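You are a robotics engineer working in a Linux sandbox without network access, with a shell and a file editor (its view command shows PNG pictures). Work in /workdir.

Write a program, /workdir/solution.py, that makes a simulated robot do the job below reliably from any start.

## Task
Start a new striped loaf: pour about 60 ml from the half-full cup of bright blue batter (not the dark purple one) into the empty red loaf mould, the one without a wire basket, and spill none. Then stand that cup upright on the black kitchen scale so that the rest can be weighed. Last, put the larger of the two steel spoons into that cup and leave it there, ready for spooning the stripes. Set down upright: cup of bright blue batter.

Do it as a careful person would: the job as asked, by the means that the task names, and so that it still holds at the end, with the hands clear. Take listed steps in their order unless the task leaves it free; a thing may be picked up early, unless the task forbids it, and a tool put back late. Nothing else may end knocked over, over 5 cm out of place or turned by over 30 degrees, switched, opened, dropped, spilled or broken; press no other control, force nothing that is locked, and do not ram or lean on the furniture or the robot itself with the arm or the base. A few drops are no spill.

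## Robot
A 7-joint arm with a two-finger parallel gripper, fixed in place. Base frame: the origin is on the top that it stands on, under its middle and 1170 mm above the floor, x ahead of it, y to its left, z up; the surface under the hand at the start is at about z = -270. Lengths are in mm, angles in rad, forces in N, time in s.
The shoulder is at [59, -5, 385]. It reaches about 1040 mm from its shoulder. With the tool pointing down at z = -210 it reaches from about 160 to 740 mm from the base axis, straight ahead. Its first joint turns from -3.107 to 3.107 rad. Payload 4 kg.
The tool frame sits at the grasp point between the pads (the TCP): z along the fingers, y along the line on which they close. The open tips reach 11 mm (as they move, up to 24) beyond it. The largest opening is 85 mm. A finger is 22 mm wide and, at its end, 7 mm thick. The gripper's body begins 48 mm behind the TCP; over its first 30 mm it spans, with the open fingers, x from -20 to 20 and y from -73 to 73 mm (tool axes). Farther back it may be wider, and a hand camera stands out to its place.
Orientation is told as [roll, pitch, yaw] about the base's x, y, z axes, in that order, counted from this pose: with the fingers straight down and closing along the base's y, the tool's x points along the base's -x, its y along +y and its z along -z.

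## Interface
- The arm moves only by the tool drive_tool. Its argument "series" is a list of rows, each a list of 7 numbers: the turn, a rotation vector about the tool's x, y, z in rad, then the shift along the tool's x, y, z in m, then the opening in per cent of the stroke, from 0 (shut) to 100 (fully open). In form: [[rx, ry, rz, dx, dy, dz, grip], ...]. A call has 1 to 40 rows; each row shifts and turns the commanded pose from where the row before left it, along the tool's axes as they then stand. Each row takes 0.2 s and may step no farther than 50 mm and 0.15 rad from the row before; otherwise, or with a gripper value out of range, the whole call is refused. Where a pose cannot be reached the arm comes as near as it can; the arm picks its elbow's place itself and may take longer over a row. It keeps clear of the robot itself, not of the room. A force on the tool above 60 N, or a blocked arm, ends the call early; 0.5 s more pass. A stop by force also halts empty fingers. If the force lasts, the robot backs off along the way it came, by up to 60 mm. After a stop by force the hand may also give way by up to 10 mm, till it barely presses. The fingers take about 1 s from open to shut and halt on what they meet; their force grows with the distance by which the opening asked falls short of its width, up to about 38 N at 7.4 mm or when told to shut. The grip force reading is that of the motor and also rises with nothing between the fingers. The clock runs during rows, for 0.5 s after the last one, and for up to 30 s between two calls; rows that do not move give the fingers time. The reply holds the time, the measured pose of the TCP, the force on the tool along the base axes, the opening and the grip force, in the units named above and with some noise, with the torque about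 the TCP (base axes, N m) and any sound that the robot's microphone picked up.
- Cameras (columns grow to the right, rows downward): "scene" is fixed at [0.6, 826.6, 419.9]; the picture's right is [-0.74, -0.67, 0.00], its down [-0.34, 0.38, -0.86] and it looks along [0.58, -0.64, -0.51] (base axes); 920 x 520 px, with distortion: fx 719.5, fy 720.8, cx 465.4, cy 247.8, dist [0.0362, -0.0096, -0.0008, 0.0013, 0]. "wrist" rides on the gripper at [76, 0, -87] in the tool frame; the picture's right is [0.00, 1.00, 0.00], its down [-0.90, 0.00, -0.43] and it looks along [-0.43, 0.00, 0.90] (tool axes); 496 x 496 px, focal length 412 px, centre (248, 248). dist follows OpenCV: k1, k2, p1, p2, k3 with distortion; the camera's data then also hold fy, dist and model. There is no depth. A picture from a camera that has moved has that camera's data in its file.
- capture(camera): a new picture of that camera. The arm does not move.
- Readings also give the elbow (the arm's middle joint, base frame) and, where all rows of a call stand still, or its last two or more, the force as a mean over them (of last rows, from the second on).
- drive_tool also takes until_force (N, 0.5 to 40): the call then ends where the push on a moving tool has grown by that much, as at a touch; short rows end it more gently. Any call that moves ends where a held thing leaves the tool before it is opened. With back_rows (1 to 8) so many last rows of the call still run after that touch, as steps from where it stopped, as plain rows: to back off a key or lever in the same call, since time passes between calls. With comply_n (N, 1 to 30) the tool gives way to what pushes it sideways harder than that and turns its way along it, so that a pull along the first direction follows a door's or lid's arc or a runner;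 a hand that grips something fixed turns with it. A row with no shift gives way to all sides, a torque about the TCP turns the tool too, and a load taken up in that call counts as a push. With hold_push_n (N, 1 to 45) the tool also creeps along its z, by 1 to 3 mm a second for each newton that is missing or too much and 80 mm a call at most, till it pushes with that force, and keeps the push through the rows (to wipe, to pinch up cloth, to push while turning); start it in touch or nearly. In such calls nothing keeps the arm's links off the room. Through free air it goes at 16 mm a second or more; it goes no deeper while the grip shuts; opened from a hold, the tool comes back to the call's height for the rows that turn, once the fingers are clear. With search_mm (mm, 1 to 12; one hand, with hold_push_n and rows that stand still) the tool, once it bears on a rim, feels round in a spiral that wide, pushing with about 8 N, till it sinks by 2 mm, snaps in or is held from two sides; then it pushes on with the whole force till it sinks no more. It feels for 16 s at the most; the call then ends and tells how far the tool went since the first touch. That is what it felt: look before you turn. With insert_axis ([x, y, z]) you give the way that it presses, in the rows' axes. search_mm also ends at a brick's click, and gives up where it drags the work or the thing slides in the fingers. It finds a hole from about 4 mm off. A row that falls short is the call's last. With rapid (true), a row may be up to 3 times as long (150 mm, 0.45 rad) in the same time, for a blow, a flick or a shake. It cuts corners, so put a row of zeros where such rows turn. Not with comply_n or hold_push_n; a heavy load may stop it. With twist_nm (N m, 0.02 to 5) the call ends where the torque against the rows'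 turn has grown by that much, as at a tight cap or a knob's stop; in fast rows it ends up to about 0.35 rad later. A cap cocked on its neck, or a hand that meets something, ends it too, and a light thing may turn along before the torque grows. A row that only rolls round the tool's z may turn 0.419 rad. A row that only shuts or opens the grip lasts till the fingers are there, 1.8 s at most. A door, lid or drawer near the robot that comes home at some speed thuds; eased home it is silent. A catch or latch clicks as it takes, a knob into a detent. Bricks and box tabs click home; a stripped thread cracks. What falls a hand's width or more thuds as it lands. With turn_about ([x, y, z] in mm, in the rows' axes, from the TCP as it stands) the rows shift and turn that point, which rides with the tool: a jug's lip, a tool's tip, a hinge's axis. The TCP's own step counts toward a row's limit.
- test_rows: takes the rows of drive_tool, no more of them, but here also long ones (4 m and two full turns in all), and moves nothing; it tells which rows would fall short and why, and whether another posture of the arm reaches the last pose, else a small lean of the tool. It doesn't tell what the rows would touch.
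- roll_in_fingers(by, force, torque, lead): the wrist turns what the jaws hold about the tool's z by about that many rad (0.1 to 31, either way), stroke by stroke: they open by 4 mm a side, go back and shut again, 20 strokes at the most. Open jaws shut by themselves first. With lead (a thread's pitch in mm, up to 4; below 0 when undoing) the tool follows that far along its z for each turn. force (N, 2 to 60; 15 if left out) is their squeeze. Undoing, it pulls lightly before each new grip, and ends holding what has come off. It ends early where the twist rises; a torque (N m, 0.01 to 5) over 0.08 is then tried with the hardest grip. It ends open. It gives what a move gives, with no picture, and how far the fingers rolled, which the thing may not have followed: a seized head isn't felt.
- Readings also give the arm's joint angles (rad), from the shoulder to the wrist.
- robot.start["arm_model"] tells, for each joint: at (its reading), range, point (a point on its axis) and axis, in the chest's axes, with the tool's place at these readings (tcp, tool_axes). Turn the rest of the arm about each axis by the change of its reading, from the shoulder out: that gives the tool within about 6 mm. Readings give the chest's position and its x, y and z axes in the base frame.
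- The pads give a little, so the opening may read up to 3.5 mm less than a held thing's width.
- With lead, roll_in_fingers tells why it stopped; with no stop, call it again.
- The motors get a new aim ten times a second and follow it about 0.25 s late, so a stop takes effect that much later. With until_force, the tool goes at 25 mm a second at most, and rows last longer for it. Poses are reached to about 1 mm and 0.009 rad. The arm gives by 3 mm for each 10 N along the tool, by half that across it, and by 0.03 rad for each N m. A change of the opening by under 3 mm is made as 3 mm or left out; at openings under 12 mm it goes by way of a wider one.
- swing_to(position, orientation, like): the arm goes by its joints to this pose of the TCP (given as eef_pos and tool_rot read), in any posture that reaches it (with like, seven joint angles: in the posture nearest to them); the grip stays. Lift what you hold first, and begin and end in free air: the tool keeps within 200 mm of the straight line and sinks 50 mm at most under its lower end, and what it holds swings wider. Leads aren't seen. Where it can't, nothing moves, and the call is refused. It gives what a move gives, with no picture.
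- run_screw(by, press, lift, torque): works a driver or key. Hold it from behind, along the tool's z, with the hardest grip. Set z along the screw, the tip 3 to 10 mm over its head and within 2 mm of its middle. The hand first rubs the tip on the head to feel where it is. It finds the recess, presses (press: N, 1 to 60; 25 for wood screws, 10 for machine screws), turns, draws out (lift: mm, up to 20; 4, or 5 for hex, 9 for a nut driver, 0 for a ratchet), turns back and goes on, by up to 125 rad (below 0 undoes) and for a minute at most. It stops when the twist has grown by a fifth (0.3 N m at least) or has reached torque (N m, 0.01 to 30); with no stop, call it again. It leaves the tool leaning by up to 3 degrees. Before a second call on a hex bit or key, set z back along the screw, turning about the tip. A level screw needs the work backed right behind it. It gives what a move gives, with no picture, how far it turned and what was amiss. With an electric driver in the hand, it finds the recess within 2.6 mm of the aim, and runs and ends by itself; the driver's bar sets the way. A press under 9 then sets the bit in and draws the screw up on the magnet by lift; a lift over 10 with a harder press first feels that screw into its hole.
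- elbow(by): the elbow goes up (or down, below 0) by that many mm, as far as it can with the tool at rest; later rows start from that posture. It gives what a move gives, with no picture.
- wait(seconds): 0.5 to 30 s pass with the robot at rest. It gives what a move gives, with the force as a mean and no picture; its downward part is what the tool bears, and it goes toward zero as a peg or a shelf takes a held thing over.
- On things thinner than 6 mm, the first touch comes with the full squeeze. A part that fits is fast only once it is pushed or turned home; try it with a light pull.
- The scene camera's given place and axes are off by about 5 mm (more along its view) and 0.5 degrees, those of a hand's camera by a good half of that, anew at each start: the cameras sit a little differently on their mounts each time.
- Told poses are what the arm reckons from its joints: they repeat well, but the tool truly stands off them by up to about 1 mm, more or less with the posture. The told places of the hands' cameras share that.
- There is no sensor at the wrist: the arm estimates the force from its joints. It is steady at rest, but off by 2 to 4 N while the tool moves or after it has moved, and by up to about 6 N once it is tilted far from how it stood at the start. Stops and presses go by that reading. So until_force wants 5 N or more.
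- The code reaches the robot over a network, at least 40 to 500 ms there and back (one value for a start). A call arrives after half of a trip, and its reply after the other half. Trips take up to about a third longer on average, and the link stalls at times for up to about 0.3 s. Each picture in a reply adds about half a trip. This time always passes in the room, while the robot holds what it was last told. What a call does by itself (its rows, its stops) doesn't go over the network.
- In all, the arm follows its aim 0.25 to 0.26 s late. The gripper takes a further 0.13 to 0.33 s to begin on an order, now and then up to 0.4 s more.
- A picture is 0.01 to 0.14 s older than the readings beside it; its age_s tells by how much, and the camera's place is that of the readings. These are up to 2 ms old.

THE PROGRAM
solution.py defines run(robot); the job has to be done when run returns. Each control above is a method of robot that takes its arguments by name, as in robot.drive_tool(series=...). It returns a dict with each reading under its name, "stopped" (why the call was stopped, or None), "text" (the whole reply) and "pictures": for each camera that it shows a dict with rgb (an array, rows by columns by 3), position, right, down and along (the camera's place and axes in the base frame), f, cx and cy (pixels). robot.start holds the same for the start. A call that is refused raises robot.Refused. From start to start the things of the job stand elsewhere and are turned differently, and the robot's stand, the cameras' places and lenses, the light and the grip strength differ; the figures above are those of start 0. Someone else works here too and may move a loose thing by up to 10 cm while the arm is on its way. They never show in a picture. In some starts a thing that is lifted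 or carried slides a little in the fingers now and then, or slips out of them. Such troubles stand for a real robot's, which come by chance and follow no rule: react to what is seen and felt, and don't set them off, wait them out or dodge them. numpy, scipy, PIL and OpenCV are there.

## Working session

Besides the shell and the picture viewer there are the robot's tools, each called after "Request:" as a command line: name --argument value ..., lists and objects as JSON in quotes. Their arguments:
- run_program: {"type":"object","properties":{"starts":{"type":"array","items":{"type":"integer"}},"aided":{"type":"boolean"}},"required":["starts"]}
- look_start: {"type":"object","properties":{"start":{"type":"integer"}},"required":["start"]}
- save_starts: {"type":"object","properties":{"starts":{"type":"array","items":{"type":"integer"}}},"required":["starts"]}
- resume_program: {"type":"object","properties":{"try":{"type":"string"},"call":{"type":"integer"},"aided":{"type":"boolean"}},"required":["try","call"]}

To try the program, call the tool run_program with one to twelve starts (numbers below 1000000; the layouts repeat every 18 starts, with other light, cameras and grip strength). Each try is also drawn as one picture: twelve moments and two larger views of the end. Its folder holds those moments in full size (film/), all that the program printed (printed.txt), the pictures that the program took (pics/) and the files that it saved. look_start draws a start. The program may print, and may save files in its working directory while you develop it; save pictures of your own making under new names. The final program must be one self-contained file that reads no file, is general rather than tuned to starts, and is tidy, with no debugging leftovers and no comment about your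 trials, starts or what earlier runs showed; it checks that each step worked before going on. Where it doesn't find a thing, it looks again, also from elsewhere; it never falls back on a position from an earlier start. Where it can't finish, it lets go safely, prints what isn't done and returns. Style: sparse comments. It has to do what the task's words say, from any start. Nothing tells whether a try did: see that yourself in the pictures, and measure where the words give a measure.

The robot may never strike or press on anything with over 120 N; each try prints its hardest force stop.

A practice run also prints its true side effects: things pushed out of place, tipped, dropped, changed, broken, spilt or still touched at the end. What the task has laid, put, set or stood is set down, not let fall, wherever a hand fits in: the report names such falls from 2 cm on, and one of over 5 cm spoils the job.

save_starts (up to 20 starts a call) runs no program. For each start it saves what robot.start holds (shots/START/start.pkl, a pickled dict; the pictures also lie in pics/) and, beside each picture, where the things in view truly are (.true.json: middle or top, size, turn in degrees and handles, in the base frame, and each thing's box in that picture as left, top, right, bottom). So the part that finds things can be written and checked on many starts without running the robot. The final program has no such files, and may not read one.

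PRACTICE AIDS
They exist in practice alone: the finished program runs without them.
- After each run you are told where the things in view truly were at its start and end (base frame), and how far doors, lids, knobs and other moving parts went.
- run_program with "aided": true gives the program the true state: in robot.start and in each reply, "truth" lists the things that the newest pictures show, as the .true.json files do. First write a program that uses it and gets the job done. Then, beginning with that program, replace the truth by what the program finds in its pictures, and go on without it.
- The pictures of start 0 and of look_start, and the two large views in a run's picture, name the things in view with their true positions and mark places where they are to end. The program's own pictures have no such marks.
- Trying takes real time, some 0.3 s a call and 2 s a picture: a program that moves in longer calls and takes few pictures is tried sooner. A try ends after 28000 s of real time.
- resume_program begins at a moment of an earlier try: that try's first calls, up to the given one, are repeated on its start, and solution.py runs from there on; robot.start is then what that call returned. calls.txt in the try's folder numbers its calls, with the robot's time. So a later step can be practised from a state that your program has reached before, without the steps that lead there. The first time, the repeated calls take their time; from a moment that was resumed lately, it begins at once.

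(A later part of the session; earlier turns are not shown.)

```bash
cd /workdir; cat src/a_kin.py src/b_arm.py src/c_see.py
```

```text
"""Pour 60 ml of blue batter into the empty mould, stand the cup on the scale, put the large spoon in it."""
from contextlib import suppress
from itertools import product

import cv2
import numpy as np
from scipy.ndimage import map_coordinates
from scipy.optimize import least_squares, minimize
from scipy.spatial.transform import Rotation

rad = np.radians
UP = np.array([0.0, 0.0, 1.0])
TOOL_DOWN = np.diag([-1.0, 1.0, -1.0])
COUNTER = -270.0
MOULD_TOP, PAN_TOP = COUNTER + 95, COUNTER + 19


class Trouble(Exception):
    """A step that cannot be completed."""


class Setback(Trouble):
    """A step that went wrong and is worth another try."""


def unit(v):
    return v / np.linalg.norm(v, axis=-1, keepdims=True)


def turn(vector):
    return Rotation.from_rotvec(vector).as_matrix()


def turn_between(a, b):
    return Rotation.from_matrix(b @ a.T).as_rotvec()


def heading(azimuth):
    return np.array([np.cos(azimuth), np.sin(azimuth), 0.0])


def yaw_of(vector):
    return np.arctan2(vector[1], vector[0])


def wrap(angle):
    return (angle + np.pi) % (2 * np.pi) - np.pi


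def bearing(point):
    return np.arctan2(point[1], point[0] - 60)


def aim(azimuth, dip, roll=0.0):
    """Tool axes with the fingers dipping below the heading and, unrolled, the camera on top."""
    z = np.cos(dip) * heading(azimuth) - np.sin(dip) * UP
    x = np.sin(dip) * heading(azimuth) + np.cos(dip) * UP
    return np.column_stack([x, np.cross(z, x), z]) @ turn([0, 0, roll])


def line(start, goal, speed, spin):
    """Poses 0.2 s apart on a straight line, eased at both ends."""
    shift, twist = goal[0] - start[0], turn_between(start[1], goal[1])
    count = int(np.ceil(7.5 * max(np.linalg.norm(shift) / speed, np.linalg.norm(twist) / spin, 0.1)))
    u = np.arange(1, count + 1) / count
    return [(start[0] + k * shift, turn(k * twist) @ start[1]) for k in u * u * (3 - 2 * u)]


class Kinematics:
    def __init__(self, start):
        model = start["arm_model"]
        chest, origin = np.array(start["chest axes"]).T, np.array(start["chest position"])
        self.at = np.array(model["at"])
        self.low, self.high = np.array(model["range"]).T
        self.points = np.array(model["point"]) @ chest.T + origin
        self.axes = unit(np.array(model["axis"]) @ chest.T)
        self.tcp = chest @ model["tcp"] + origin
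        self.tool = Rotation.from_matrix(chest @ np.array(model["tool_axes"]).T).as_matrix()
        tcp, tool, points, axes = self.forward(np.zeros(7))
        self.shoulder = np.array([*points[0, :2], points[1, 2]])
        self.upper, self.fore, self.hand = np.diff([points[1, 2], points[3, 2], points[5, 2], tcp[2]])
        self.wrist_signs = np.sign(np.diag(axes[4:] @ tool[:, [2, 1, 2]]))

    def forward(self, q):
        """TCP, tool axes, and a point on and the direction of each joint's axis."""
        R, shift = np.eye(3), np.zeros(3)
        points, axes = np.zeros((7, 3)), np.zeros((7, 3))
        for i, step in enumerate(turn(self.axes * (q - self.at)[:, None])):
            points[i], axes[i] = R @ self.points[i] + shift, R @ self.axes[i]
            R = R @ step
            shift = points[i] - R @ self.points[i]
        return R @ self.tcp + shift, R @ self.tool, points, axes

    def solve(self, p, R, q):
        """The joint angles nearest to q that reach the pose, or None."""
        low, high = self.low + 0.04, self.high - 0.04
        for _ in range(25):
            tcp, tool, points, axes = self.forward(q)
            error = np.r_[(p - tcp) / 400, turn_between(tool, R)]
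            if np.abs(error).max() < 1e-3:
                return q
            J = np.vstack([np.cross(axes, tcp - points).T / 400, axes.T])
            for _ in range(2):
                step = J.T @ np.linalg.solve(J @ J.T + 5e-4 * np.eye(6), error)
                J[:, ((q <= low) & (step < 0)) | ((q >= high) & (step > 0))] = 0
            q = np.clip(q + step * min(1, 0.3 / (np.abs(step).max() + 1e-9)), low, high)
        return None

    def mirror(self, q):
        """The same posture with the shoulder turned the way it was at the start."""
        return np.r_[wrap(q[0] + np.pi), -q[1], wrap(q[2] + np.pi), q[3:]] if self.at[1] < 0 else q

    def postures(self, p, R, swivel):
        """Both wrist solutions with the elbow swung out of the vertical plane by the swivel angle."""
        reach = p - self.hand * R[:, 2] - self.shoulder
        span, way = np.linalg.norm(reach), unit(reach)
        if span > self.upper + self.fore - 4:
            return []
        along = (span ** 2 + self.upper ** 2 - self.fore ** 2) / (2 * span)
        out = turn(-swivel * way) @ unit(UP - way * way[2])
        elbow = along * way + np.sqrt(max(self.upper ** 2 - along ** 2, 0)) * out
        q = np.zeros(7)
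        q[:2] = np.arctan2(elbow[1], elbow[0]), np.arccos(elbow[2] / self.upper)
        fore = (turn(q[0] * UP) @ turn([0, q[1], 0])).T @ unit(reach - elbow)
        q[2:4] = -np.arctan2(fore[1], fore[0]), np.arccos(fore[2])
        q = self.mirror(q)
        rest = self.forward(q)[1].T @ R
        first, last = np.arctan2(rest[1, 2], rest[0, 2]), np.arctan2(rest[2, 1], -rest[2, 0])
        bend = np.arccos(np.clip(rest[2, 2], -1, 1))
        found = []
        for wrist in ((first, bend, last), (first + np.pi, -bend, last + np.pi)):
            guess = np.r_[q[:4], wrap(np.array(wrist)) * self.wrist_signs]
            if self.margin(guess) > 0:
                found.append(self.solve(p, R, guess))
        return [q for q in found if q is not None]

    def margin(self, q):
        return np.minimum(q - self.low, self.high - q).min()


class Box:
    """An upright box: middle, half sizes, the heading of its first side and the radius of its corners."""

    def __init__(self, middle, half, yaw=0.0, corner=0.0):
        self.middle, self.half, self.yaw, self.corner = np.array(middle, float), np.array(half, float), yaw, corner
        self.axes = turn(yaw * UP)

    @classmethod
    def between(cls, low, high):
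        return cls(np.add(high, low) / 2, np.subtract(high, low) / 2)

    def distance(self, points):
        beyond = np.abs((points - self.middle) @ self.axes) - self.half
        aside = np.linalg.norm(np.maximum(beyond[..., :2] + self.corner, 0), axis=-1) - self.corner
        return np.hypot(np.maximum(aside, 0), np.maximum(beyond[..., 2], 0))

    def corners(self):
        return self.middle + (np.mgrid[-1:2:2, -1:2:2, -1:2:2].reshape(3, -1).T * self.half) @ self.axes.T


LAMP = Box.between([210, -215, 555], [515, 255, 1500])
KEEP_OUT = [LAMP,
            Box.between([-500, -400, COUNTER], [195, 210, 10]),
            Box.between([195, -400, COUNTER], [1200, -45, -40]),
            Box.between([515, -45, COUNTER], [1200, 215, -155]),
            Box.between([-500, -400, -1200], [1500, 660, COUNTER])]
CROWDED = Box.between([-500, -400, COUNTER], [1500, 660, -140])
CAMERA = np.array([76.0, 0.0, -87.0])
HAND = np.array([[0, 0, z, 47] for z in (-309, -260, -210, -160)] + [[0, 0, -105, 41]]
                + [[76, y, -102, 19] for y in (-30, 0, 30)] + [[0, y, -62, 20] for y in (-50, 50)], float)


class Arm:
    def __init__(self, robot):
        self.robot = robot
        self.kin = Kinematics(robot.start)
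        self.opening, self.mount = 85.0, np.zeros(3)
        self.read(robot.start)

    def read(self, reply):
        self.p = np.array(reply["eef_pos"], float)
        self.R = Rotation.from_euler("xyz", reply["tool_rot"]).as_matrix() @ TOOL_DOWN
        self.q = np.array(reply["joint angles"], float)
        self.gap, self.squeeze = reply["finger_gap"], reply["grasp_force"]
        self.force, self.stopped = np.array(reply["wrist_force"], float), reply["stopped"]

    def rows(self, poses):
        p, R, series = self.p, self.R, []
        for p_next, R_next in poses:
            step = np.r_[R.T @ turn_between(R, R_next), R.T @ (p_next - p) / 1000, self.opening / 0.85]
            series.append(np.minimum(step, 100).tolist())
            p, R = p_next, R_next
        return series

    def follow(self, poses, **stops):
        """Drive through the poses; False if the arm was stopped on the way."""
        for first in range(0, len(poses), 40):
            self.read(self.robot.drive_tool(series=self.rows(poses[first:first + 40]), **stops))
            if self.stopped:
                return False
        return True

    def move(self, p, R=None, speed=150, spin=0.5, **stops):
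        goal = (np.array(p, float), self.R if R is None else R)
        return self.follow(line((self.p, self.R), goal, speed, spin), **stops)

    def glide(self, p, R=None, **how):
        if not self.move(p, R, **how):
            raise Setback(f"the arm was stopped: {self.stopped}")

    def jaws(self, opening, rows=2):
        self.opening = float(np.clip(opening, 0, 85))
        self.follow([(self.p, self.R)] * rows)

    def raise_elbow(self):
        self.read(self.robot.elbow(by=150))

    def wait(self, seconds):
        self.read(self.robot.wait(seconds=seconds))

    def look(self, camera="wrist"):
        view = View(self.robot.capture(camera=camera)["pictures"][camera], self.p, self.R)
        if camera == "wrist":
            view.origin = self.p + self.R @ CAMERA + self.mount @ view.axes
            inner, tip = self.gap / 2 - 1, 27 - 0.15 * self.gap
            finger = np.array([[x, y, z] for x in (-13, 13)
                               for y, z in ((inner, tip), (inner + 12, tip), (inner, -60), (inner + 36, -45))])
            for side in (-1, 1):
                view.hide(self.p + (finger * [1, side, 1]) @ self.R.T)
        else:
            for point, radius in zip(*self.body(self.q)):
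                view.hide(point + 1.3 * radius * ring(unit(point - view.origin), np.linspace(0, 6, 12)))
        return view

    def body(self, q, opening=85):
        """Balls that stand for the links, the hand, its camera and its fingers."""
        p, R, joints, _ = self.kin.forward(q)
        hand = np.vstack([HAND, [[0, side * (opening / 2 + out), z, 14]
                                 for side in (-1, 1) for out, z in ((5, 0), (15, -28))]])
        links = np.vstack([np.linspace(joints[1], joints[3], 6), np.linspace(joints[3], joints[5], 5)])
        return np.vstack([links, p + hand[:, :3] @ R.T]), np.r_[np.full(11, 55.0), hand[:, 3]]

    def clearance(self, q, boxes=(), opening=85):
        points, radii = self.body(q, opening)
        return min((box.distance(points) - radii).min() for box in (*KEEP_OUT, *boxes))

    def rehearse(self, q, poses, boxes=(), opening=85):
        """The posture after straight moves from q through the poses; None if they are out of reach or touch a box."""
        last = self.kin.forward(q)[:2]
        for pose in poses:
            for step in line(last, pose, 350, 1.2):
                q = self.kin.solve(*step, q)
                if q is None or abs(q[5]) > 1.9 or q[3] < 0.15 or self.clearance(q, boxes, opening) < 0:
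                    return None
            last = pose
        return q

    def postures(self, p, R, boxes=()):
        """Postures that reach the pose without touching anything, the most comfortable first."""
        found = []
        for swivel in (0.1, 0.3, 0.55, 0.85, -0.2):
            for q in self.kin.postures(p, R, swivel):
                if abs(q[5]) < 1.85 and self.clearance(q, boxes) > 3:
                    strain = abs(swivel - 0.1) + 3 * max(0.35 - self.kin.margin(q), 0) + 2 * max(0.3 - abs(q[5]), 0)
                    found.append((strain + 0.1 * np.abs(q - self.q).sum(), q))
        return [q for _, q in sorted(found, key=lambda f: f[0])]

    def swing(self, goal):
        """Go by the joints, in pieces short enough for the arm to take the straight way."""
        for q in np.linspace(self.q, goal, int(np.abs(goal - self.q).max() / 0.9) + 2)[1:]:
            p, R = self.kin.forward(q)[:2]
            angles = Rotation.from_matrix(R @ TOOL_DOWN).as_euler("xyz")
            try:
                self.read(self.robot.swing_to(position=p.tolist(), orientation=angles.tolist(), like=q.tolist()))
            except self.robot.Refused:
                self.move(p, R)
            if self.stopped:
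                raise Setback(f"the arm was stopped: {self.stopped}")

    def hub(self, q):
        """A posture clear of everything, with the wrist as in q."""
        return self.kin.mirror(np.r_[1.6, 1.4, 0.4, 0.7, q[4:]])

    def go(self, goal):
        """Swing to a posture over the things on the counter, by way of the hub if need be."""
        for route in ([goal], [self.hub(self.q), goal], [self.hub(goal), goal],
                      [self.hub(self.q), self.hub(goal), goal]):
            way = np.vstack([np.linspace(a, b, 16) for a, b in zip([self.q] + route, route)])
            room = [self.clearance(q, [CROWDED]) for q in way]
            if min(room) >= min(25, room[0] - 5, room[-1] - 5):
                break
        for q in route:
            self.swing(q)

    def peer(self, target, azimuth, distance):
        """Look down at a place with the hand camera; None if no posture does that."""
        for dip, turned in ((55, 0), (45, 0), (55, -0.5), (45, 0.5)):
            R = aim(azimuth + turned, rad(dip))
            found = self.postures(target - R @ (CAMERA + distance * np.array([-0.33, 0, 0.94])), R, [CROWDED])
            if found:
                self.go(found[0])
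                return self.look()
        return None

    def get_ready(self):
        """Turn the elbow out from under or beside the lamp, and see how the hand camera sits."""
        first = self.look()
        if self.kin.forward(self.q)[2][3, 1] < 170 and abs(self.q[1]) > 1.2:
            self.swing(np.r_[self.q[0], np.sign(self.q[1]) * 1.46, self.q[2:]])
        hub = self.hub(self.q)
        self.swing(np.r_[hub[0], self.q[1:]])
        self.swing(hub)
        self.mount = find_mount([self.look(), first])


CELL = 2.0
GRID = np.stack(np.meshgrid(np.arange(0, 1050, CELL), np.arange(-50, 750, CELL)), -1)


def at_height(xy, z):
    return np.concatenate([xy, np.full_like(xy[..., :1], z)], -1)


def balanced(rgb):
    """The picture without its colour cast."""
    grey = rgb.mean(2)
    plain = (np.ptp(rgb, axis=2) < 0.33 * grey) & (grey > 30) & (grey < 220)
    return np.minimum(rgb / np.median(rgb[plain] / grey[plain, None], 0), 255) if plain.any() else rgb


class View:
    """A picture with its camera; what the hand hides of it is masked."""

    def __init__(self, picture, p, R):
        self.rgb = balanced(cv2.GaussianBlur(picture["rgb"].astype(np.float32), (0, 0), 0.7))
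        self.shades = cv2.split(np.log(self.rgb + 15))
        self.axes = np.array([picture["right"], picture["down"], picture["along"]], float)
        self.origin = np.array(picture["position"], float)
        self.focal = np.array([picture["f"], picture.get("fy", picture["f"])])
        self.centre = np.array([picture["cx"], picture["cy"]]) - 0.5
        self.dist = picture.get("dist")
        self.p, self.R = p, R
        self.clear = np.ones(self.rgb.shape[:2], np.float32)

    def pixels(self, points):
        local = (points - self.origin) @ self.axes.T
        flat = np.clip(local[..., :2] / np.maximum(local[..., 2:], 1), -3, 3)
        if self.dist is not None:
            r2 = np.minimum((flat ** 2).sum(-1, keepdims=True), 1.2)
            flat = flat * (1 + self.dist[0] * r2 + self.dist[1] * r2 ** 2)
        return self.focal * flat + self.centre

    def rays(self, pixels):
        flat = (pixels - self.centre) / self.focal
        return np.concatenate([flat, np.ones_like(flat[..., :1])], -1) @ self.axes

    def silhouette(self, points):
        hull = cv2.convexHull(self.pixels(points).astype(np.int32))
        return cv2.fillConvexPoly(np.zeros_like(self.clear), hull, 1)

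    def hide(self, points):
        self.clear *= 1 - self.silhouette(points)

    def sample(self, image, points):
        return pick(image, self.pixels(points))

    def map(self, image, z):
        """The image as it would lie on the level plane z; zero where unseen."""
        return cv2.remap(image * self.clear, self.pixels(at_height(GRID, z)).astype(np.float32), None, cv2.INTER_LINEAR)

    def redness(self):
        r, g, b = cv2.split(cv2.GaussianBlur(self.rgb, (0, 0), 1))
        return np.clip((np.minimum(r - g, 2 * (r - b)) / (r + 8) - 0.14) * 16, -1, 1)

    def blueness(self):
        r, g, b = cv2.split(self.rgb)
        return np.clip(np.minimum((b - np.maximum(r, g)) / (b + 20) - 0.25, (g - r) / (b + 20) - 0.08) * 15, -1, 1)

    def darkness(self):
        dark = np.clip((0.62 - self.rgb.mean(2) / self.counter_grey()) * 8, -1, 1)
        return np.where(self.glare() | (self.redness() > 0) | (self.blueness() > 0), -1e-3, dark).astype(np.float32)

    def counter_grey(self):
        """Brightness of the bare counter."""
        grey = self.rgb.mean(2)
        plain = (np.ptp(self.rgb, axis=2) < 0.15 * grey) & (self.clear > 0)
        return np.percentile(grey[plain], 60) if plain.any() else 128.0

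    def glare(self):
        return self.rgb.min(2) > min(1.3 * self.counter_grey(), 215)


def ring(axis, angles):
    """Unit vectors round an axis."""
    first = unit(np.cross([0.6, 0.8, 0.0], axis))
    return np.cos(angles)[:, None] * first + np.sin(angles)[:, None] * np.cross(axis, first)


def pick(image, pixels):
    return map_coordinates(image, [pixels[..., 1], pixels[..., 0]], order=1)


def find_mount(views):
    """Offset of the hand camera from its told place, from the outline of the open fingers."""
    view = views[0]
    light = np.log(np.max([v.rgb.mean(2) for v in views], 0) + 20)
    outline = np.vstack([np.linspace([6, 0, 11], [-5, 0, 11], 8), np.linspace([-11, 0, 2], [-11, 0, -16], 8)])
    free, pad = (np.vstack([outline + [0, side * y, 0] for side in (-1, 1)]) @ view.R.T + view.p for y in (42.4, 43.2))

    def contrast(offsets):
        shift = (offsets @ view.axes)[..., None, :]
        return (view.sample(light, free - shift) - view.sample(light, pad - shift)).mean(-1)

    offsets = np.mgrid[-8:8.1:0.5, -9:9.1:0.75, -20:20.1:1].reshape(3, -1).T
    return minimize(lambda x: -contrast(x), offsets[contrast(offsets).argmax()], method="Nelder-Mead").x


def match(maps, parts, reach, yaws):
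    """Place, heading and score where the parts of a shape, each on its own map, fit best."""
    x, y = np.meshgrid(*[np.arange(-(reach // CELL), reach // CELL + 1) * CELL] * 2)
    seen = np.argwhere(maps[0] != 0)
    if not len(seen):
        return GRID[0, 0], 0.0, -1.0
    window = tuple(slice(low, high + 1) for low, high in zip(seen.min(0), seen.max(0)))

    def best(yaw):
        masks = parts(x * np.cos(yaw) + y * np.sin(yaw), y * np.cos(yaw) - x * np.sin(yaw))
        scores = [cv2.filter2D(evidence[window], -1, mask.astype(np.float32), borderType=cv2.BORDER_CONSTANT)
                  for evidence, mask in zip(maps, masks)]
        score = (np.min(scores, 0) + np.mean(scores, 0)) / 4
        return GRID[window].reshape(-1, 2)[score.argmax()], yaw, float(score.max())

    fit = max(map(best, yaws), key=lambda fit: fit[2])
    if len(yaws) > 1:
        fit = max(map(best, fit[1] + (yaws[1] - yaws[0]) * np.linspace(-0.75, 0.75, 7)), key=lambda fit: fit[2])
    return fit


def contrast_mask(inside, around):
    """Weights for the mean over one area less the mean over another."""
    return inside / inside.sum() - around / around.sum()


def outlined(distance, band):
    return contrast_mask(distance < 0, (distance >= 0) & (distance < band))


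def find_mould(views):
    """The empty mould is red all over, both at the height of its rim and of its foot."""
    reds = [(view, view.redness()) for view in views]
    maps = [np.minimum(view.map(red, MOULD_TOP), view.map(red, COUNTER + 5)) for view, red in reds]
    evidence = np.clip(sum(maps), -1, 1)
    xy, yaw, score = match([evidence], lambda u, v: [outlined(np.maximum(abs(u) - 154, abs(v) - 52), 12)], 180,
                           rad(np.arange(-90, 90, 6)))
    return Box([*xy, (COUNTER + MOULD_TOP) / 2], [154, 52, (MOULD_TOP - COUNTER) / 2], yaw), score


def find_scale(views):
    """The scale is a black slab with a pale display near one end; its heading points to that end."""
    maps = []
    for view in views:
        r, g, b = cv2.split(view.rgb)
        display = np.clip(((g - (r + b) / 2) / (g + 20) - 0.05) * 30, 0, 1)
        maps.append([view.map(view.darkness(), PAN_TOP), view.map(display, PAN_TOP)])
    dark, display = np.clip(np.sum(maps, 0), -1, 1)

    def body(u, v):
        return [outlined(np.hypot(np.maximum(abs(u) - 92, 0), np.maximum(abs(v) - 67, 0)) - 18, 12)]

    xy, yaw, score = match([dark], body, 156, rad(np.arange(0, 180, 6)))
    slab = Box([*xy, (COUNTER + PAN_TOP) / 2], [110, 85, (PAN_TOP - COUNTER) / 2], yaw)
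    ahead = (GRID - xy) @ heading(yaw)[:2]
    if (display * ahead)[slab.distance(at_height(GRID, PAN_TOP - 1)) <= 0].sum() < 0:
        slab = Box(slab.middle, slab.half, yaw + np.pi)
    return slab, score


def trace(box, before, after):
    """Where a dark or red box stands now, by two pictures of the fixed camera; None unless it has left its place."""
    z = box.middle[2]
    old, new = (view.map(np.maximum(view.darkness(), view.redness()), z) for view in (before, after))
    shape = before.map(before.silhouette(Box(box.middle, box.half + 12, box.yaw).corners()), z) > 0.5
    body = (shape & (old > 0.5)).astype(np.float32)
    if (body * (new < -0.5)).sum() <= 0.04 * body.sum():
        return None

    def parts(u, v):
        cells = (box.middle[:2] + np.stack([u, v], -1) @ box.axes[:2, :2].T - GRID[0, 0]) / CELL
        return [2 * pick(body, cells) / body.sum()]

    evidence = new * (shape | (old < 0)) * (box.distance(at_height(GRID, z)) < 170)
    xy, yaw, score = match([evidence], parts, 230, box.yaw + rad(np.arange(-18, 19, 6)))
    if score > max((body * evidence).sum() / body.sum(), 0.1) + 0.1 and np.linalg.norm(xy - box.middle[:2]) < 130:
        return Box([*xy, z], box.half, yaw)
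    return None


def find_spoon(view):
    """The large spoon stands out from the bare counter by its bowl and all along its long handle."""
    size = int(32 * view.focal[0] / (view.origin[2] - COUNTER)) * 2 + 1
    ground = cv2.medianBlur(view.rgb.astype(np.uint8), min(size, 201)).astype(np.float32)
    bare = (np.ptp(ground, axis=2) < 0.3 * ground.mean(2)) & (ground.mean(2) > 0.33 * view.counter_grey())
    change = np.log((view.rgb + 10) / (ground + 10))
    tint = cv2.GaussianBlur(change[..., 0] - change[..., 2], (0, 0), 1.2)
    grey = np.log(view.rgb.mean(2) + 10)
    detail = cv2.GaussianBlur(np.abs(grey - cv2.GaussianBlur(grey, (0, 0), 2)), (0, 0), 1)
    marks = np.sqrt((change.mean(2) / 0.45) ** 2 + (tint / 0.1) ** 2 + (detail / 0.1) ** 2)
    marks = (np.clip(3 * marks - 1.7, -1, 1) * bare).astype(np.float32)

    def parts(u, v):
        bowl, beside = (np.hypot((u - 64) / 30, v / 19.5) - 1) * 22, abs(v) - (3.9 - u / 42)
        ring, flank = (bowl > 1) & (bowl < 11), (beside > 1.5) & (beside < 10)
        return ([contrast_mask(bowl < 0, ring & side) for side in (v > 8, v < -8, u > 85)]
                + [contrast_mask(span & (beside < 0), span & flank & side)
                   for span in (abs(u + 10) < 35, abs(u + 70) < 25) for side in (v > 0, v < 0)]
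                + [contrast_mask((beside < 0) & (abs(u + 82) < 12), (beside < 2) & (abs(u + 106) < 10))])

    bowl, neck, end = (view.map(marks, COUNTER + height) * (GRID[..., 1] > 150) for height in (13, 10, 4))
    return match([bowl] * 3 + [neck] * 2 + [end] * 3, parts, 120, rad(np.arange(-180, 180, 4)))
```

```bash
cd /workdir; cat src/d_cup.py src/d_spoon.py src/e1_bench.py src/e2_cup.py
```

```text
RIM, CUP_HEIGHT, TAPER = 44.3, 99.0, 0.09
BORE, DEPTH = 42.6, 97.5


def fit_rim(view, rim, axis, standing=False):
    """Refine the middle and axis of the cup's rim by the two edges of its bead; also gives the share seen."""
    fits = [snap_rim(view, rim, axis, standing, spans) for spans in ((2.5, 1.2), (7, 3, 1.2))]
    return max(fits, key=lambda fit: fit[2])


def snap_rim(view, rim, axis, standing, spans):
    shade, batter = np.log(view.rgb[..., 0] + 25), view.blueness()
    freedoms = np.eye(6)[:2 if standing else 6]

    def misses(rays, rim, axis):
        spokes = unit(view.origin + rays * ((rim - view.origin) @ axis / (rays @ axis))[:, None] - rim)
        return ((rim + RIM * spokes - view.origin) * unit(np.cross(rays, np.cross(axis, spokes)))).sum(1)

    def moved(change):
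        return rim + change[:3], unit(axis + change[3:] / 50)

    for span in spans:
        spokes = ring(axis, np.linspace(0, 2 * np.pi, 180, endpoint=False))
        across = unit(np.cross(rim + RIM * spokes - view.origin, np.cross(axis, spokes)))
        strips = (rim + RIM * spokes)[:, None] + across[:, None] * np.arange(-span - 1.5, span + 1.55, 0.1)[:, None]
        profile = cv2.blur(view.sample(shade, strips), (1, 3))
        steps = profile[:, 8:] - profile[:, :-8]
        first, second = steps[:, :-22], steps[:, 22:]
        bead = np.sqrt(np.abs(first * second)) * np.where(first * second < 0, 1, 0.5)
        points = strips[np.arange(180), bead.argmax(1) + 15]
        inside = (np.abs(view.pixels(points) - view.centre) < view.centre - 8).all(1) & (view.sample(batter, points) < 0)
        rays = (points - view.origin)[inside & (bead.max(1) > 0.04)]
        if len(rays) < 20:
            return rim, axis, 0.0
        x = least_squares(lambda x: np.r_[misses(rays, *moved(x @ freedoms)), 0.01 * x], np.zeros(len(freedoms)),
                          loss="cauchy", f_scale=span / 6).x
        rim, axis = moved(x @ freedoms)
    return rim, axis, (np.abs(misses(rays, rim, axis)) < 0.3).sum() / max(inside.sum(), 100)


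def track_rim(view, rim, axis):
    """The rim of the held cup, which may have slid or pitched between the pads; all in the tool's frame."""
    best = rim, axis, 0.0
    for shift in ([0, 0, 0], [7, 0, 0], [0, 0, 8], [-7, 0, 0], [0, 0, -8]):
        for pitch in rad([0, -8, 8, -16, 16]):
            T = view.R @ turn([0, pitch, 0])
            found = fit_rim(view, view.p + T @ (rim + shift), T @ axis)
            if found[2] > best[2]:
                best = view.R.T @ (found[0] - view.p), view.R.T @ found[1], found[2]
        if best[2] > 0.78:
            break
    return best


def cup_box(rim):
    return Box(rim - CUP_HEIGHT / 2 * UP, [RIM + 1, RIM + 1, CUP_HEIGHT / 2], corner=RIM + 1)


def find_cup(view, floor=COUNTER, blue=True):
    """The rim's middle of a standing cup: a pale ring over a disc that is, or is not, bright blue."""
    ridge = np.clip(cv2.morphologyEx(view.rgb.min(2), cv2.MORPH_TOPHAT, np.ones((9, 9))) / 25, 0.01, 2)
    batter = np.where(view.glare(), np.float32(0.2), view.blueness())

    def parts(u, v):
        r = np.hypot(u, v)
        disc = contrast_mask(r < 35, (r > 60) & (r < 72)) if blue else -1.0 * (r < 35) / (r < 35).sum()
        return disc, contrast_mask(abs(r - RIM) < 2, abs(abs(r - RIM) - 6) < 2)

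    xy, _, score = match([view.map(batter, floor + 45), view.map(ridge, floor + CUP_HEIGHT)], parts, 74, [0.0])
    rim, _, seen = fit_rim(view, np.r_[xy, floor + CUP_HEIGHT], UP, standing=True)
    return rim, score * min(seen / 0.8, 1)


def shore_scores(view, rim, depths):
    """For each depth under the rim, how well a level edge of the batter shows there."""
    spokes = ring(UP, np.linspace(0, 2 * np.pi, 120, endpoint=False))
    spokes = spokes[spokes @ (view.origin - rim) < 25]
    shore = rim - depths[:, None, None] * UP + (BORE - TAPER * depths)[:, None, None] * spokes
    above, below = (np.stack([view.sample(view.rgb[..., k], shore + lift * UP) for k in range(3)], -1)
                    for lift in (0.5, -0.5))
    return (np.minimum(np.linalg.norm(above - below, axis=-1), 20) * view.sample(view.clear, shore)).mean(1)


def volume(depth):
    """Millilitres in the upright cup when the surface lies this far under the rim."""
    top, bottom = BORE - TAPER * np.array([depth, DEPTH])
    return np.pi * (DEPTH - depth) * (top ** 2 + top * bottom + bottom ** 2) / 3000


def pool_volume(view, mould):
    """Rough millilitres of batter in the mould, from the area of its pool."""
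    floor = Box(mould.middle, mould.half - [8, 8, 0], mould.yaw).distance(at_height(GRID, COUNTER + 9)) <= 0
    blue = (floor & (view.map(view.blueness(), COUNTER + 9) > 0)).astype(np.uint8)
    area = cv2.morphologyEx(blue, cv2.MORPH_CLOSE, np.ones((9, 9))).sum() * CELL ** 2
    return area * 12.5 / 1000


# Half of the spoon's outline as it lies, from the handle's end to the bowl's tip: along, across, height.
SPOON = np.array([[-94.5, 0, 2], [-92.5, 4, 2], [-88, 6, 2], [-70, 6, 4], [-50, 5.2, 6.5], [-25, 4.5, 9.5],
                  [0, 3.2, 14], [22, 2.7, 15.5], [32, 3.5, 16], [36, 8.5, 15], [42, 14.3, 15], [50, 18.1, 14],
                  [62, 19.8, 14], [72, 18, 14], [82, 14.3, 14], [90, 8.5, 14], [94, 0, 13.5]])
SPOON_TIP = SPOON[-1]


def spoon_strips():
    """Points just inside, just outside and well outside the spoon's outline, every 5 mm along it."""
    whole = np.vstack([SPOON, SPOON[-2::-1] * [1, -1, 1]])
    lengths = np.r_[0, np.linalg.norm(np.diff(whole, axis=0), axis=1).cumsum()]
    before, after = (np.column_stack([np.interp(np.arange(2, lengths[-1], 5) + shift, lengths, k) for k in whole.T])
                     for shift in (-1, 1))
    return (before + after) / 2 + unit(np.cross(UP, after - before)) * np.array([-0.7, 0.7, 2.1])[:, None, None]


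def edge_scores(view, strips, origins, axes):
    """For each pose of an outline, how well it follows edges that have plain ground beyond them."""
    pixels = view.pixels(origins[:, None, None] + np.einsum("nij,spj->nspi", axes, strips, optimize=True))
    inner, outer, beyond = np.moveaxis(np.stack([pick(plane, pixels) for plane in view.shades], -1), 1, 0)
    edge, clutter = (np.minimum(np.abs(other - outer).mean(-1) / 0.3, 1) for other in (inner, beyond))
    seen = pick(view.clear, pixels).min(1)
    return ((edge - 0.6 * clutter) * seen).sum(1) / np.maximum(seen.sum(1), 0.6 * strips.shape[1])


def fit_spoon(view, spoon, pivot, reach):
    """Refine the spoon's middle and axes, shifted along and turned about its axes as far as the reach says."""
    strips, step = spoon_strips() - pivot, np.array([1.5, 1.0, 1.5, 0.1, 0.012, 0.012])

    def poses(changes):
        changes = np.atleast_2d(changes) * step * (np.array(reach) > 0)
        return spoon[0] + (pivot + changes[:, :3]) @ spoon[1].T, spoon[1] @ turn(changes[:, 3:])

    grid = np.array(list(product(*(np.arange(-count, count + 1) for count in reach // step))))
    best = grid[edge_scores(view, strips, *poses(grid)).argmax()]
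    fit = minimize(lambda x: -edge_scores(view, strips, *poses(x))[0], best, method="Nelder-Mead",
                   options={"initial_simplex": best + np.eye(7, 6) - 0.3, "maxfev": 250})
    (origin,), (axes,) = poses(fit.x)
    return (origin - axes @ pivot, axes), -fit.fun


def handle_score(view, rim):
    """How well a spoon's handle shows that rises from the bottom of the cup and leans on its rim."""
    strips = spoon_strips()
    strips = strips[:, strips[0, :, 0] < 20] - SPOON_TIP
    tips = at_height(np.mgrid[-28:29:2.8, -28:29:2.8].reshape(2, -1).T, -DEPTH)
    tips = tips[np.hypot(tips[:, 0], tips[:, 1]) < 29]
    best = 0.0
    for rests in np.split((BORE - 2) * ring(UP, rad(np.arange(0, 360, 1.5))), 20):
        along = unit(tips - rests[:, None]).reshape(-1, 3)
        across = unit(np.cross(UP, along))
        axes = np.stack([along, across, np.cross(along, across)], -1)
        best = max(best, edge_scores(view, strips, rim + np.tile(tips, (len(rests), 1)), axes).max())
    return best


LOOKOUTS = {"mould": [(740, 370), (620, 480), (760, 280), (560, 330)],
            "scale": [(410, 220), (480, 300), (350, 320)],
            "spare cup": [(260, 320), (190, 340), (220, 420)],
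            "cup": [(440, 420), (360, 480), (560, 480), (400, 280), (600, 340)],
            "spoon": [(560, 510), (430, 490), (700, 510), (330, 470), (480, 370), (680, 340), (300, 300)]}


class Bench:
    """What stands where on the counter."""

    def __init__(self, arm):
        self.arm = arm
        self.mould = self.scale = None
        self.others = []
        self.outset = arm.look("scene")

    def views(self, name, near=None):
        """Pictures from one lookout after another."""
        for x, y in ([] if near is None else [near[:2]]) + LOOKOUTS[name]:
            view = self.arm.peer(np.array([x, y, COUNTER + 30]), bearing((x, y)) - rad(60), 400)
            if view:
                yield view

    def locate(self, name, finder, least):
        seen = []
        for view in self.views(name):
            seen.append(view)
            box, score = finder(seen)
            if score > least and len(seen) > 1:
                return box
        raise Trouble(f"the {name} was not found")

    def survey(self):
        self.mould = self.locate("mould", find_mould, 0.6)
        self.scale = self.locate("scale", find_scale, 0.45)
        spares = (find_cup(view, blue=False) for view in self.views("spare cup"))
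        self.others = next(([cup_box(rim)] for rim, score in spares if score > 0.15), [])

    def changed(self, rim):
        """Whether the mould or the scale has been moved; if so, its new place is noted. The cup's rim is given."""
        view = self.arm.look("scene")
        view.hide(cup_box(rim).corners())
        mould, scale = (trace(box, self.outset, view) for box in (self.mould, self.scale))
        self.mould, self.scale = mould or self.mould, scale or self.scale
        return bool(mould or scale)

    def mould_axis(self):
        """The heading along the mould towards the robot."""
        return self.mould.yaw + np.pi * (np.cos(self.mould.yaw - bearing(self.mould.middle)) > 0)

    def pouring_place(self):
        return self.mould.middle + 50 * heading(self.mould_axis())

    def poured(self):
        view = self.arm.peer(self.pouring_place() - 40 * UP, self.mould_axis() + np.pi, 380)
        return pool_volume(view or next(self.views("mould", self.mould.middle)), self.mould)

    def boxes(self):
        return [self.mould, self.scale, *self.others]

    def pan(self):
        """Where the cup's rim is when it stands in the middle of the scale's pan."""
        return np.r_[(self.scale.middle - 18 * heading(self.scale.yaw))[:2], PAN_TOP + CUP_HEIGHT]


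SIDE_DIP, GRIP_HEIGHT = rad(22), 56.0
CARRY = MOULD_TOP + 35 + CUP_HEIGHT


class Cup:
    """The cup of blue batter: its rim's middle where it last stood, and its rim and axis in the hand."""

    def __init__(self, bench):
        self.bench, self.arm = bench, bench.arm
        self.rim = self.held = self.filled = None

    def locate(self):
        for view in self.bench.views("cup", self.rim):
            rim, score = max((find_cup(view, floor) for floor in (COUNTER, PAN_TOP)), key=lambda fit: fit[1])
            if score > 0.27:
                self.rim = rim
                return view
        raise Trouble("the cup of blue batter was not found standing")

    @staticmethod
    def grip(rim, azimuth, back=0.0, above=0.0):
        R = aim(azimuth, SIDE_DIP)
        return rim + (GRIP_HEIGHT - CUP_HEIGHT + above) * UP - 5 * heading(azimuth) - back * R[:, 2], R

    def approach(self, rim):
        """The heading with the most room for the hand beside the cup, and the posture to begin it from."""
        arm, boxes, options = self.arm, self.bench.boxes(), []
        for azimuth in bearing(rim) - rad(np.arange(30, 100, 7)):
            way = [self.grip(rim, azimuth, *stage) for stage in ((100, 120), (100, 0), (0, 0))]
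            for hover in [q for q in arm.postures(*way[0]) if abs(q[6]) < 1.5][:1]:
                beside, there = (arm.rehearse(hover, way[1:end], boxes) for end in (2, 3))
                if there is not None:
                    room = min(arm.clearance(beside, boxes), arm.clearance(there, boxes), 40)
                    options.append((room + 100 * arm.kin.margin(there), azimuth, hover))
        if not options:
            raise Trouble("the cup is out of reach")
        return max(options, key=lambda option: option[0])[1:]

    def take(self):
        arm = self.arm
        self.locate()
        rim = self.rim
        azimuth, hover = self.approach(rim)
        arm.go(hover)
        depths, shore = np.arange(25, 75, 0.2), 0
        for back, speed in ((100, 150), (55, 80), (0, 50)):
            arm.glide(*self.grip(rim, azimuth, back), speed=speed)
            view = arm.look()
            rim, axis, seen = fit_rim(view, rim, UP)
            if seen < 0.6 or axis[2] < 0.99 or abs(rim[2] - self.rim[2]) > 6:
                arm.glide(*self.grip(self.rim, azimuth, 100), speed=70)
                raise Setback("the cup is no longer where it stood")
            shore = shore + shore_scores(view, rim, depths)
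        self.filled = self.filled or volume(depths[shore.argmax()])
        arm.glide(*self.grip(rim, azimuth), speed=30)
        self.held = arm.R.T @ (rim - arm.p), arm.R.T @ UP
        arm.jaws(72, 4)
        self.check()
        arm.glide(arm.p + 15 * UP, speed=40)
        self.check()

    def check(self):
        """Keep a gentle hold of the cup and see how it now sits in the fingers."""
        arm = self.arm
        while arm.squeeze < 10 and arm.opening > 62:
            arm.jaws(arm.opening - 3.1, 3)
        if arm.gap < arm.opening + 1:
            raise Setback("the cup is not in the fingers")
        *held, seen = track_rim(arm.look(), *self.held)
        if seen > 0.7:
            self.held = held

    def pose(self, rim, azimuth, tilt=np.zeros(3)):
        """The tool's pose that puts the held cup's rim there, tilted by a rotation vector."""
        R = aim(azimuth, SIDE_DIP)
        R = turn(tilt) @ turn(np.cross(R @ self.held[1], UP)) @ R
        return rim - R @ self.held[0], R

    def rim_in_hand(self):
        return self.arm.p + self.arm.R @ self.held[0]

    def carry(self, xy=None, azimuth=None):
        """Take the cup upright, above the moulds, to a place and a heading; what is left out stays."""
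        arm = self.arm
        start = np.r_[self.rim_in_hand()[:2], yaw_of(arm.R[:, 2])]
        goal = np.r_[start[:2] if xy is None else xy[:2], start[2] if azimuth is None else azimuth]
        for x, y, azimuth in np.linspace(start, goal, int(abs(goal[2] - start[2]) / rad(45)) + 2)[1:]:
            arm.glide(*self.pose(np.array([x, y, CARRY]), azimuth), speed=100, spin=0.4)
            arm.raise_elbow()

    def pour_pose(self, tilt):
        """The cup tilted along the mould towards the robot, its lip low over the middle line."""
        along, outward = self.bench.mould_axis(), bearing(self.bench.mould.middle)
        forward = along + np.clip(wrap(outward + rad(138) - along), -rad(22), rad(22)) + tilt / 2 - rad(46)
        lip, way = self.bench.pouring_place(), heading(forward)
        lip[2] = MOULD_TOP + 35 + CUP_HEIGHT * max(np.cos(tilt + TAPER), 0)
        rim = lip - RIM * (np.cos(tilt) * way - np.sin(tilt) * UP)
        return self.pose(rim, wrap(forward - rad(64)), tilt * np.cross(UP, way))

    def tilted(self):
        return np.degrees(np.arccos(min(self.arm.R[2] @ self.held[1], 1)))

    def tilt(self, angle, rate):
        """Turn the cup about its lip to an angle, in degrees and degrees a second."""
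        arm = self.arm
        angles = np.linspace(self.tilted(), angle, int(np.ceil(5 * abs(angle - self.tilted()) / rate)) + 1)
        first, *poses = (self.pour_pose(rad(angle)) for angle in angles)
        if not arm.follow(line((arm.p, arm.R), first, 60, 0.25) + poses):
            raise Setback(f"the pour was stopped: {arm.stopped}")

    def bring_to_mould(self):
        p, R = self.pour_pose(0)
        self.carry()
        self.carry(p + R @ self.held[0], bearing(p) - rad(30))
        self.carry(azimuth=yaw_of(R[:, 2]))
        if self.bench.changed(self.rim_in_hand()):
            p, R = self.pour_pose(0)
            self.carry(p + R @ self.held[0], yaw_of(R[:, 2]))
        self.check()

    def pour(self, angle):
        """The batter is stiff, so the tilt sets the amount; a second tilt frees what stuck in the first."""
        for pause, hold in ((50, 3), (angle - 15, 4)):
            self.tilt(pause, 15)
            self.check()
            self.tilt(angle, 15)
            self.arm.wait(hold)
        self.tilt(0, 18)
        self.arm.wait(5)

    def bring_over(self, rim):
        azimuth = self.approach(rim)[0]
        self.carry(azimuth=min(yaw_of(self.arm.R[:, 2]), bearing(self.arm.p) - rad(35)))
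        self.check()
        self.carry(rim, azimuth)

    def bring_to_scale(self):
        self.bench.changed(self.rim_in_hand())
        self.bring_over(self.bench.pan())
        if self.bench.changed(self.rim_in_hand()):
            self.bring_over(self.bench.pan())

    def lowered(self, rim, height):
        """The pose over a standing place; a cup that has pitched in the fingers leans a little, to keep the wrist up."""
        azimuth = yaw_of(self.arm.R[:, 2])
        lean = np.clip(rad(16) + np.arcsin(self.held[1][2]), 0, rad(8))
        rim = rim + (height + 34 * lean) * UP + lean * CUP_HEIGHT * heading(azimuth)
        return self.pose(rim, azimuth, lean * np.cross(UP, heading(azimuth)))

    def stand(self, rim):
        arm = self.arm
        arm.glide(*self.lowered(rim, 20), speed=70)
        self.check()
        arm.glide(*self.lowered(rim, 6), speed=40)
        arm.move(*self.lowered(rim, -1.5), speed=8, until_force=7)
        self.rim = rim
        self.open()

    def on_pan(self):
        """Look whether the cup stands in the middle of the scale's pan."""
        scale, score = find_scale([self.locate()])
        if score > 0.45 and np.linalg.norm(scale.middle - self.bench.scale.middle) > 12:
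            self.bench.scale = scale
        return np.linalg.norm(self.rim - self.bench.pan()) < 18

    def open(self):
        arm = self.arm
        arm.jaws(85, 4)
        self.held = None
        arm.move(arm.p - 95 * arm.R[:, 2], speed=70)
        arm.move(arm.p + 110 * UP)

    def let_go(self):
        """Put the cup back where it stood, if it is still in the hand."""
        if self.arm.gap < self.arm.opening + 1:
            return self.open()
        if self.tilted() > 25:
            self.tilt(0, 18)
            self.arm.wait(5)
        self.bring_over(self.rim)
        self.stand(self.rim)
```

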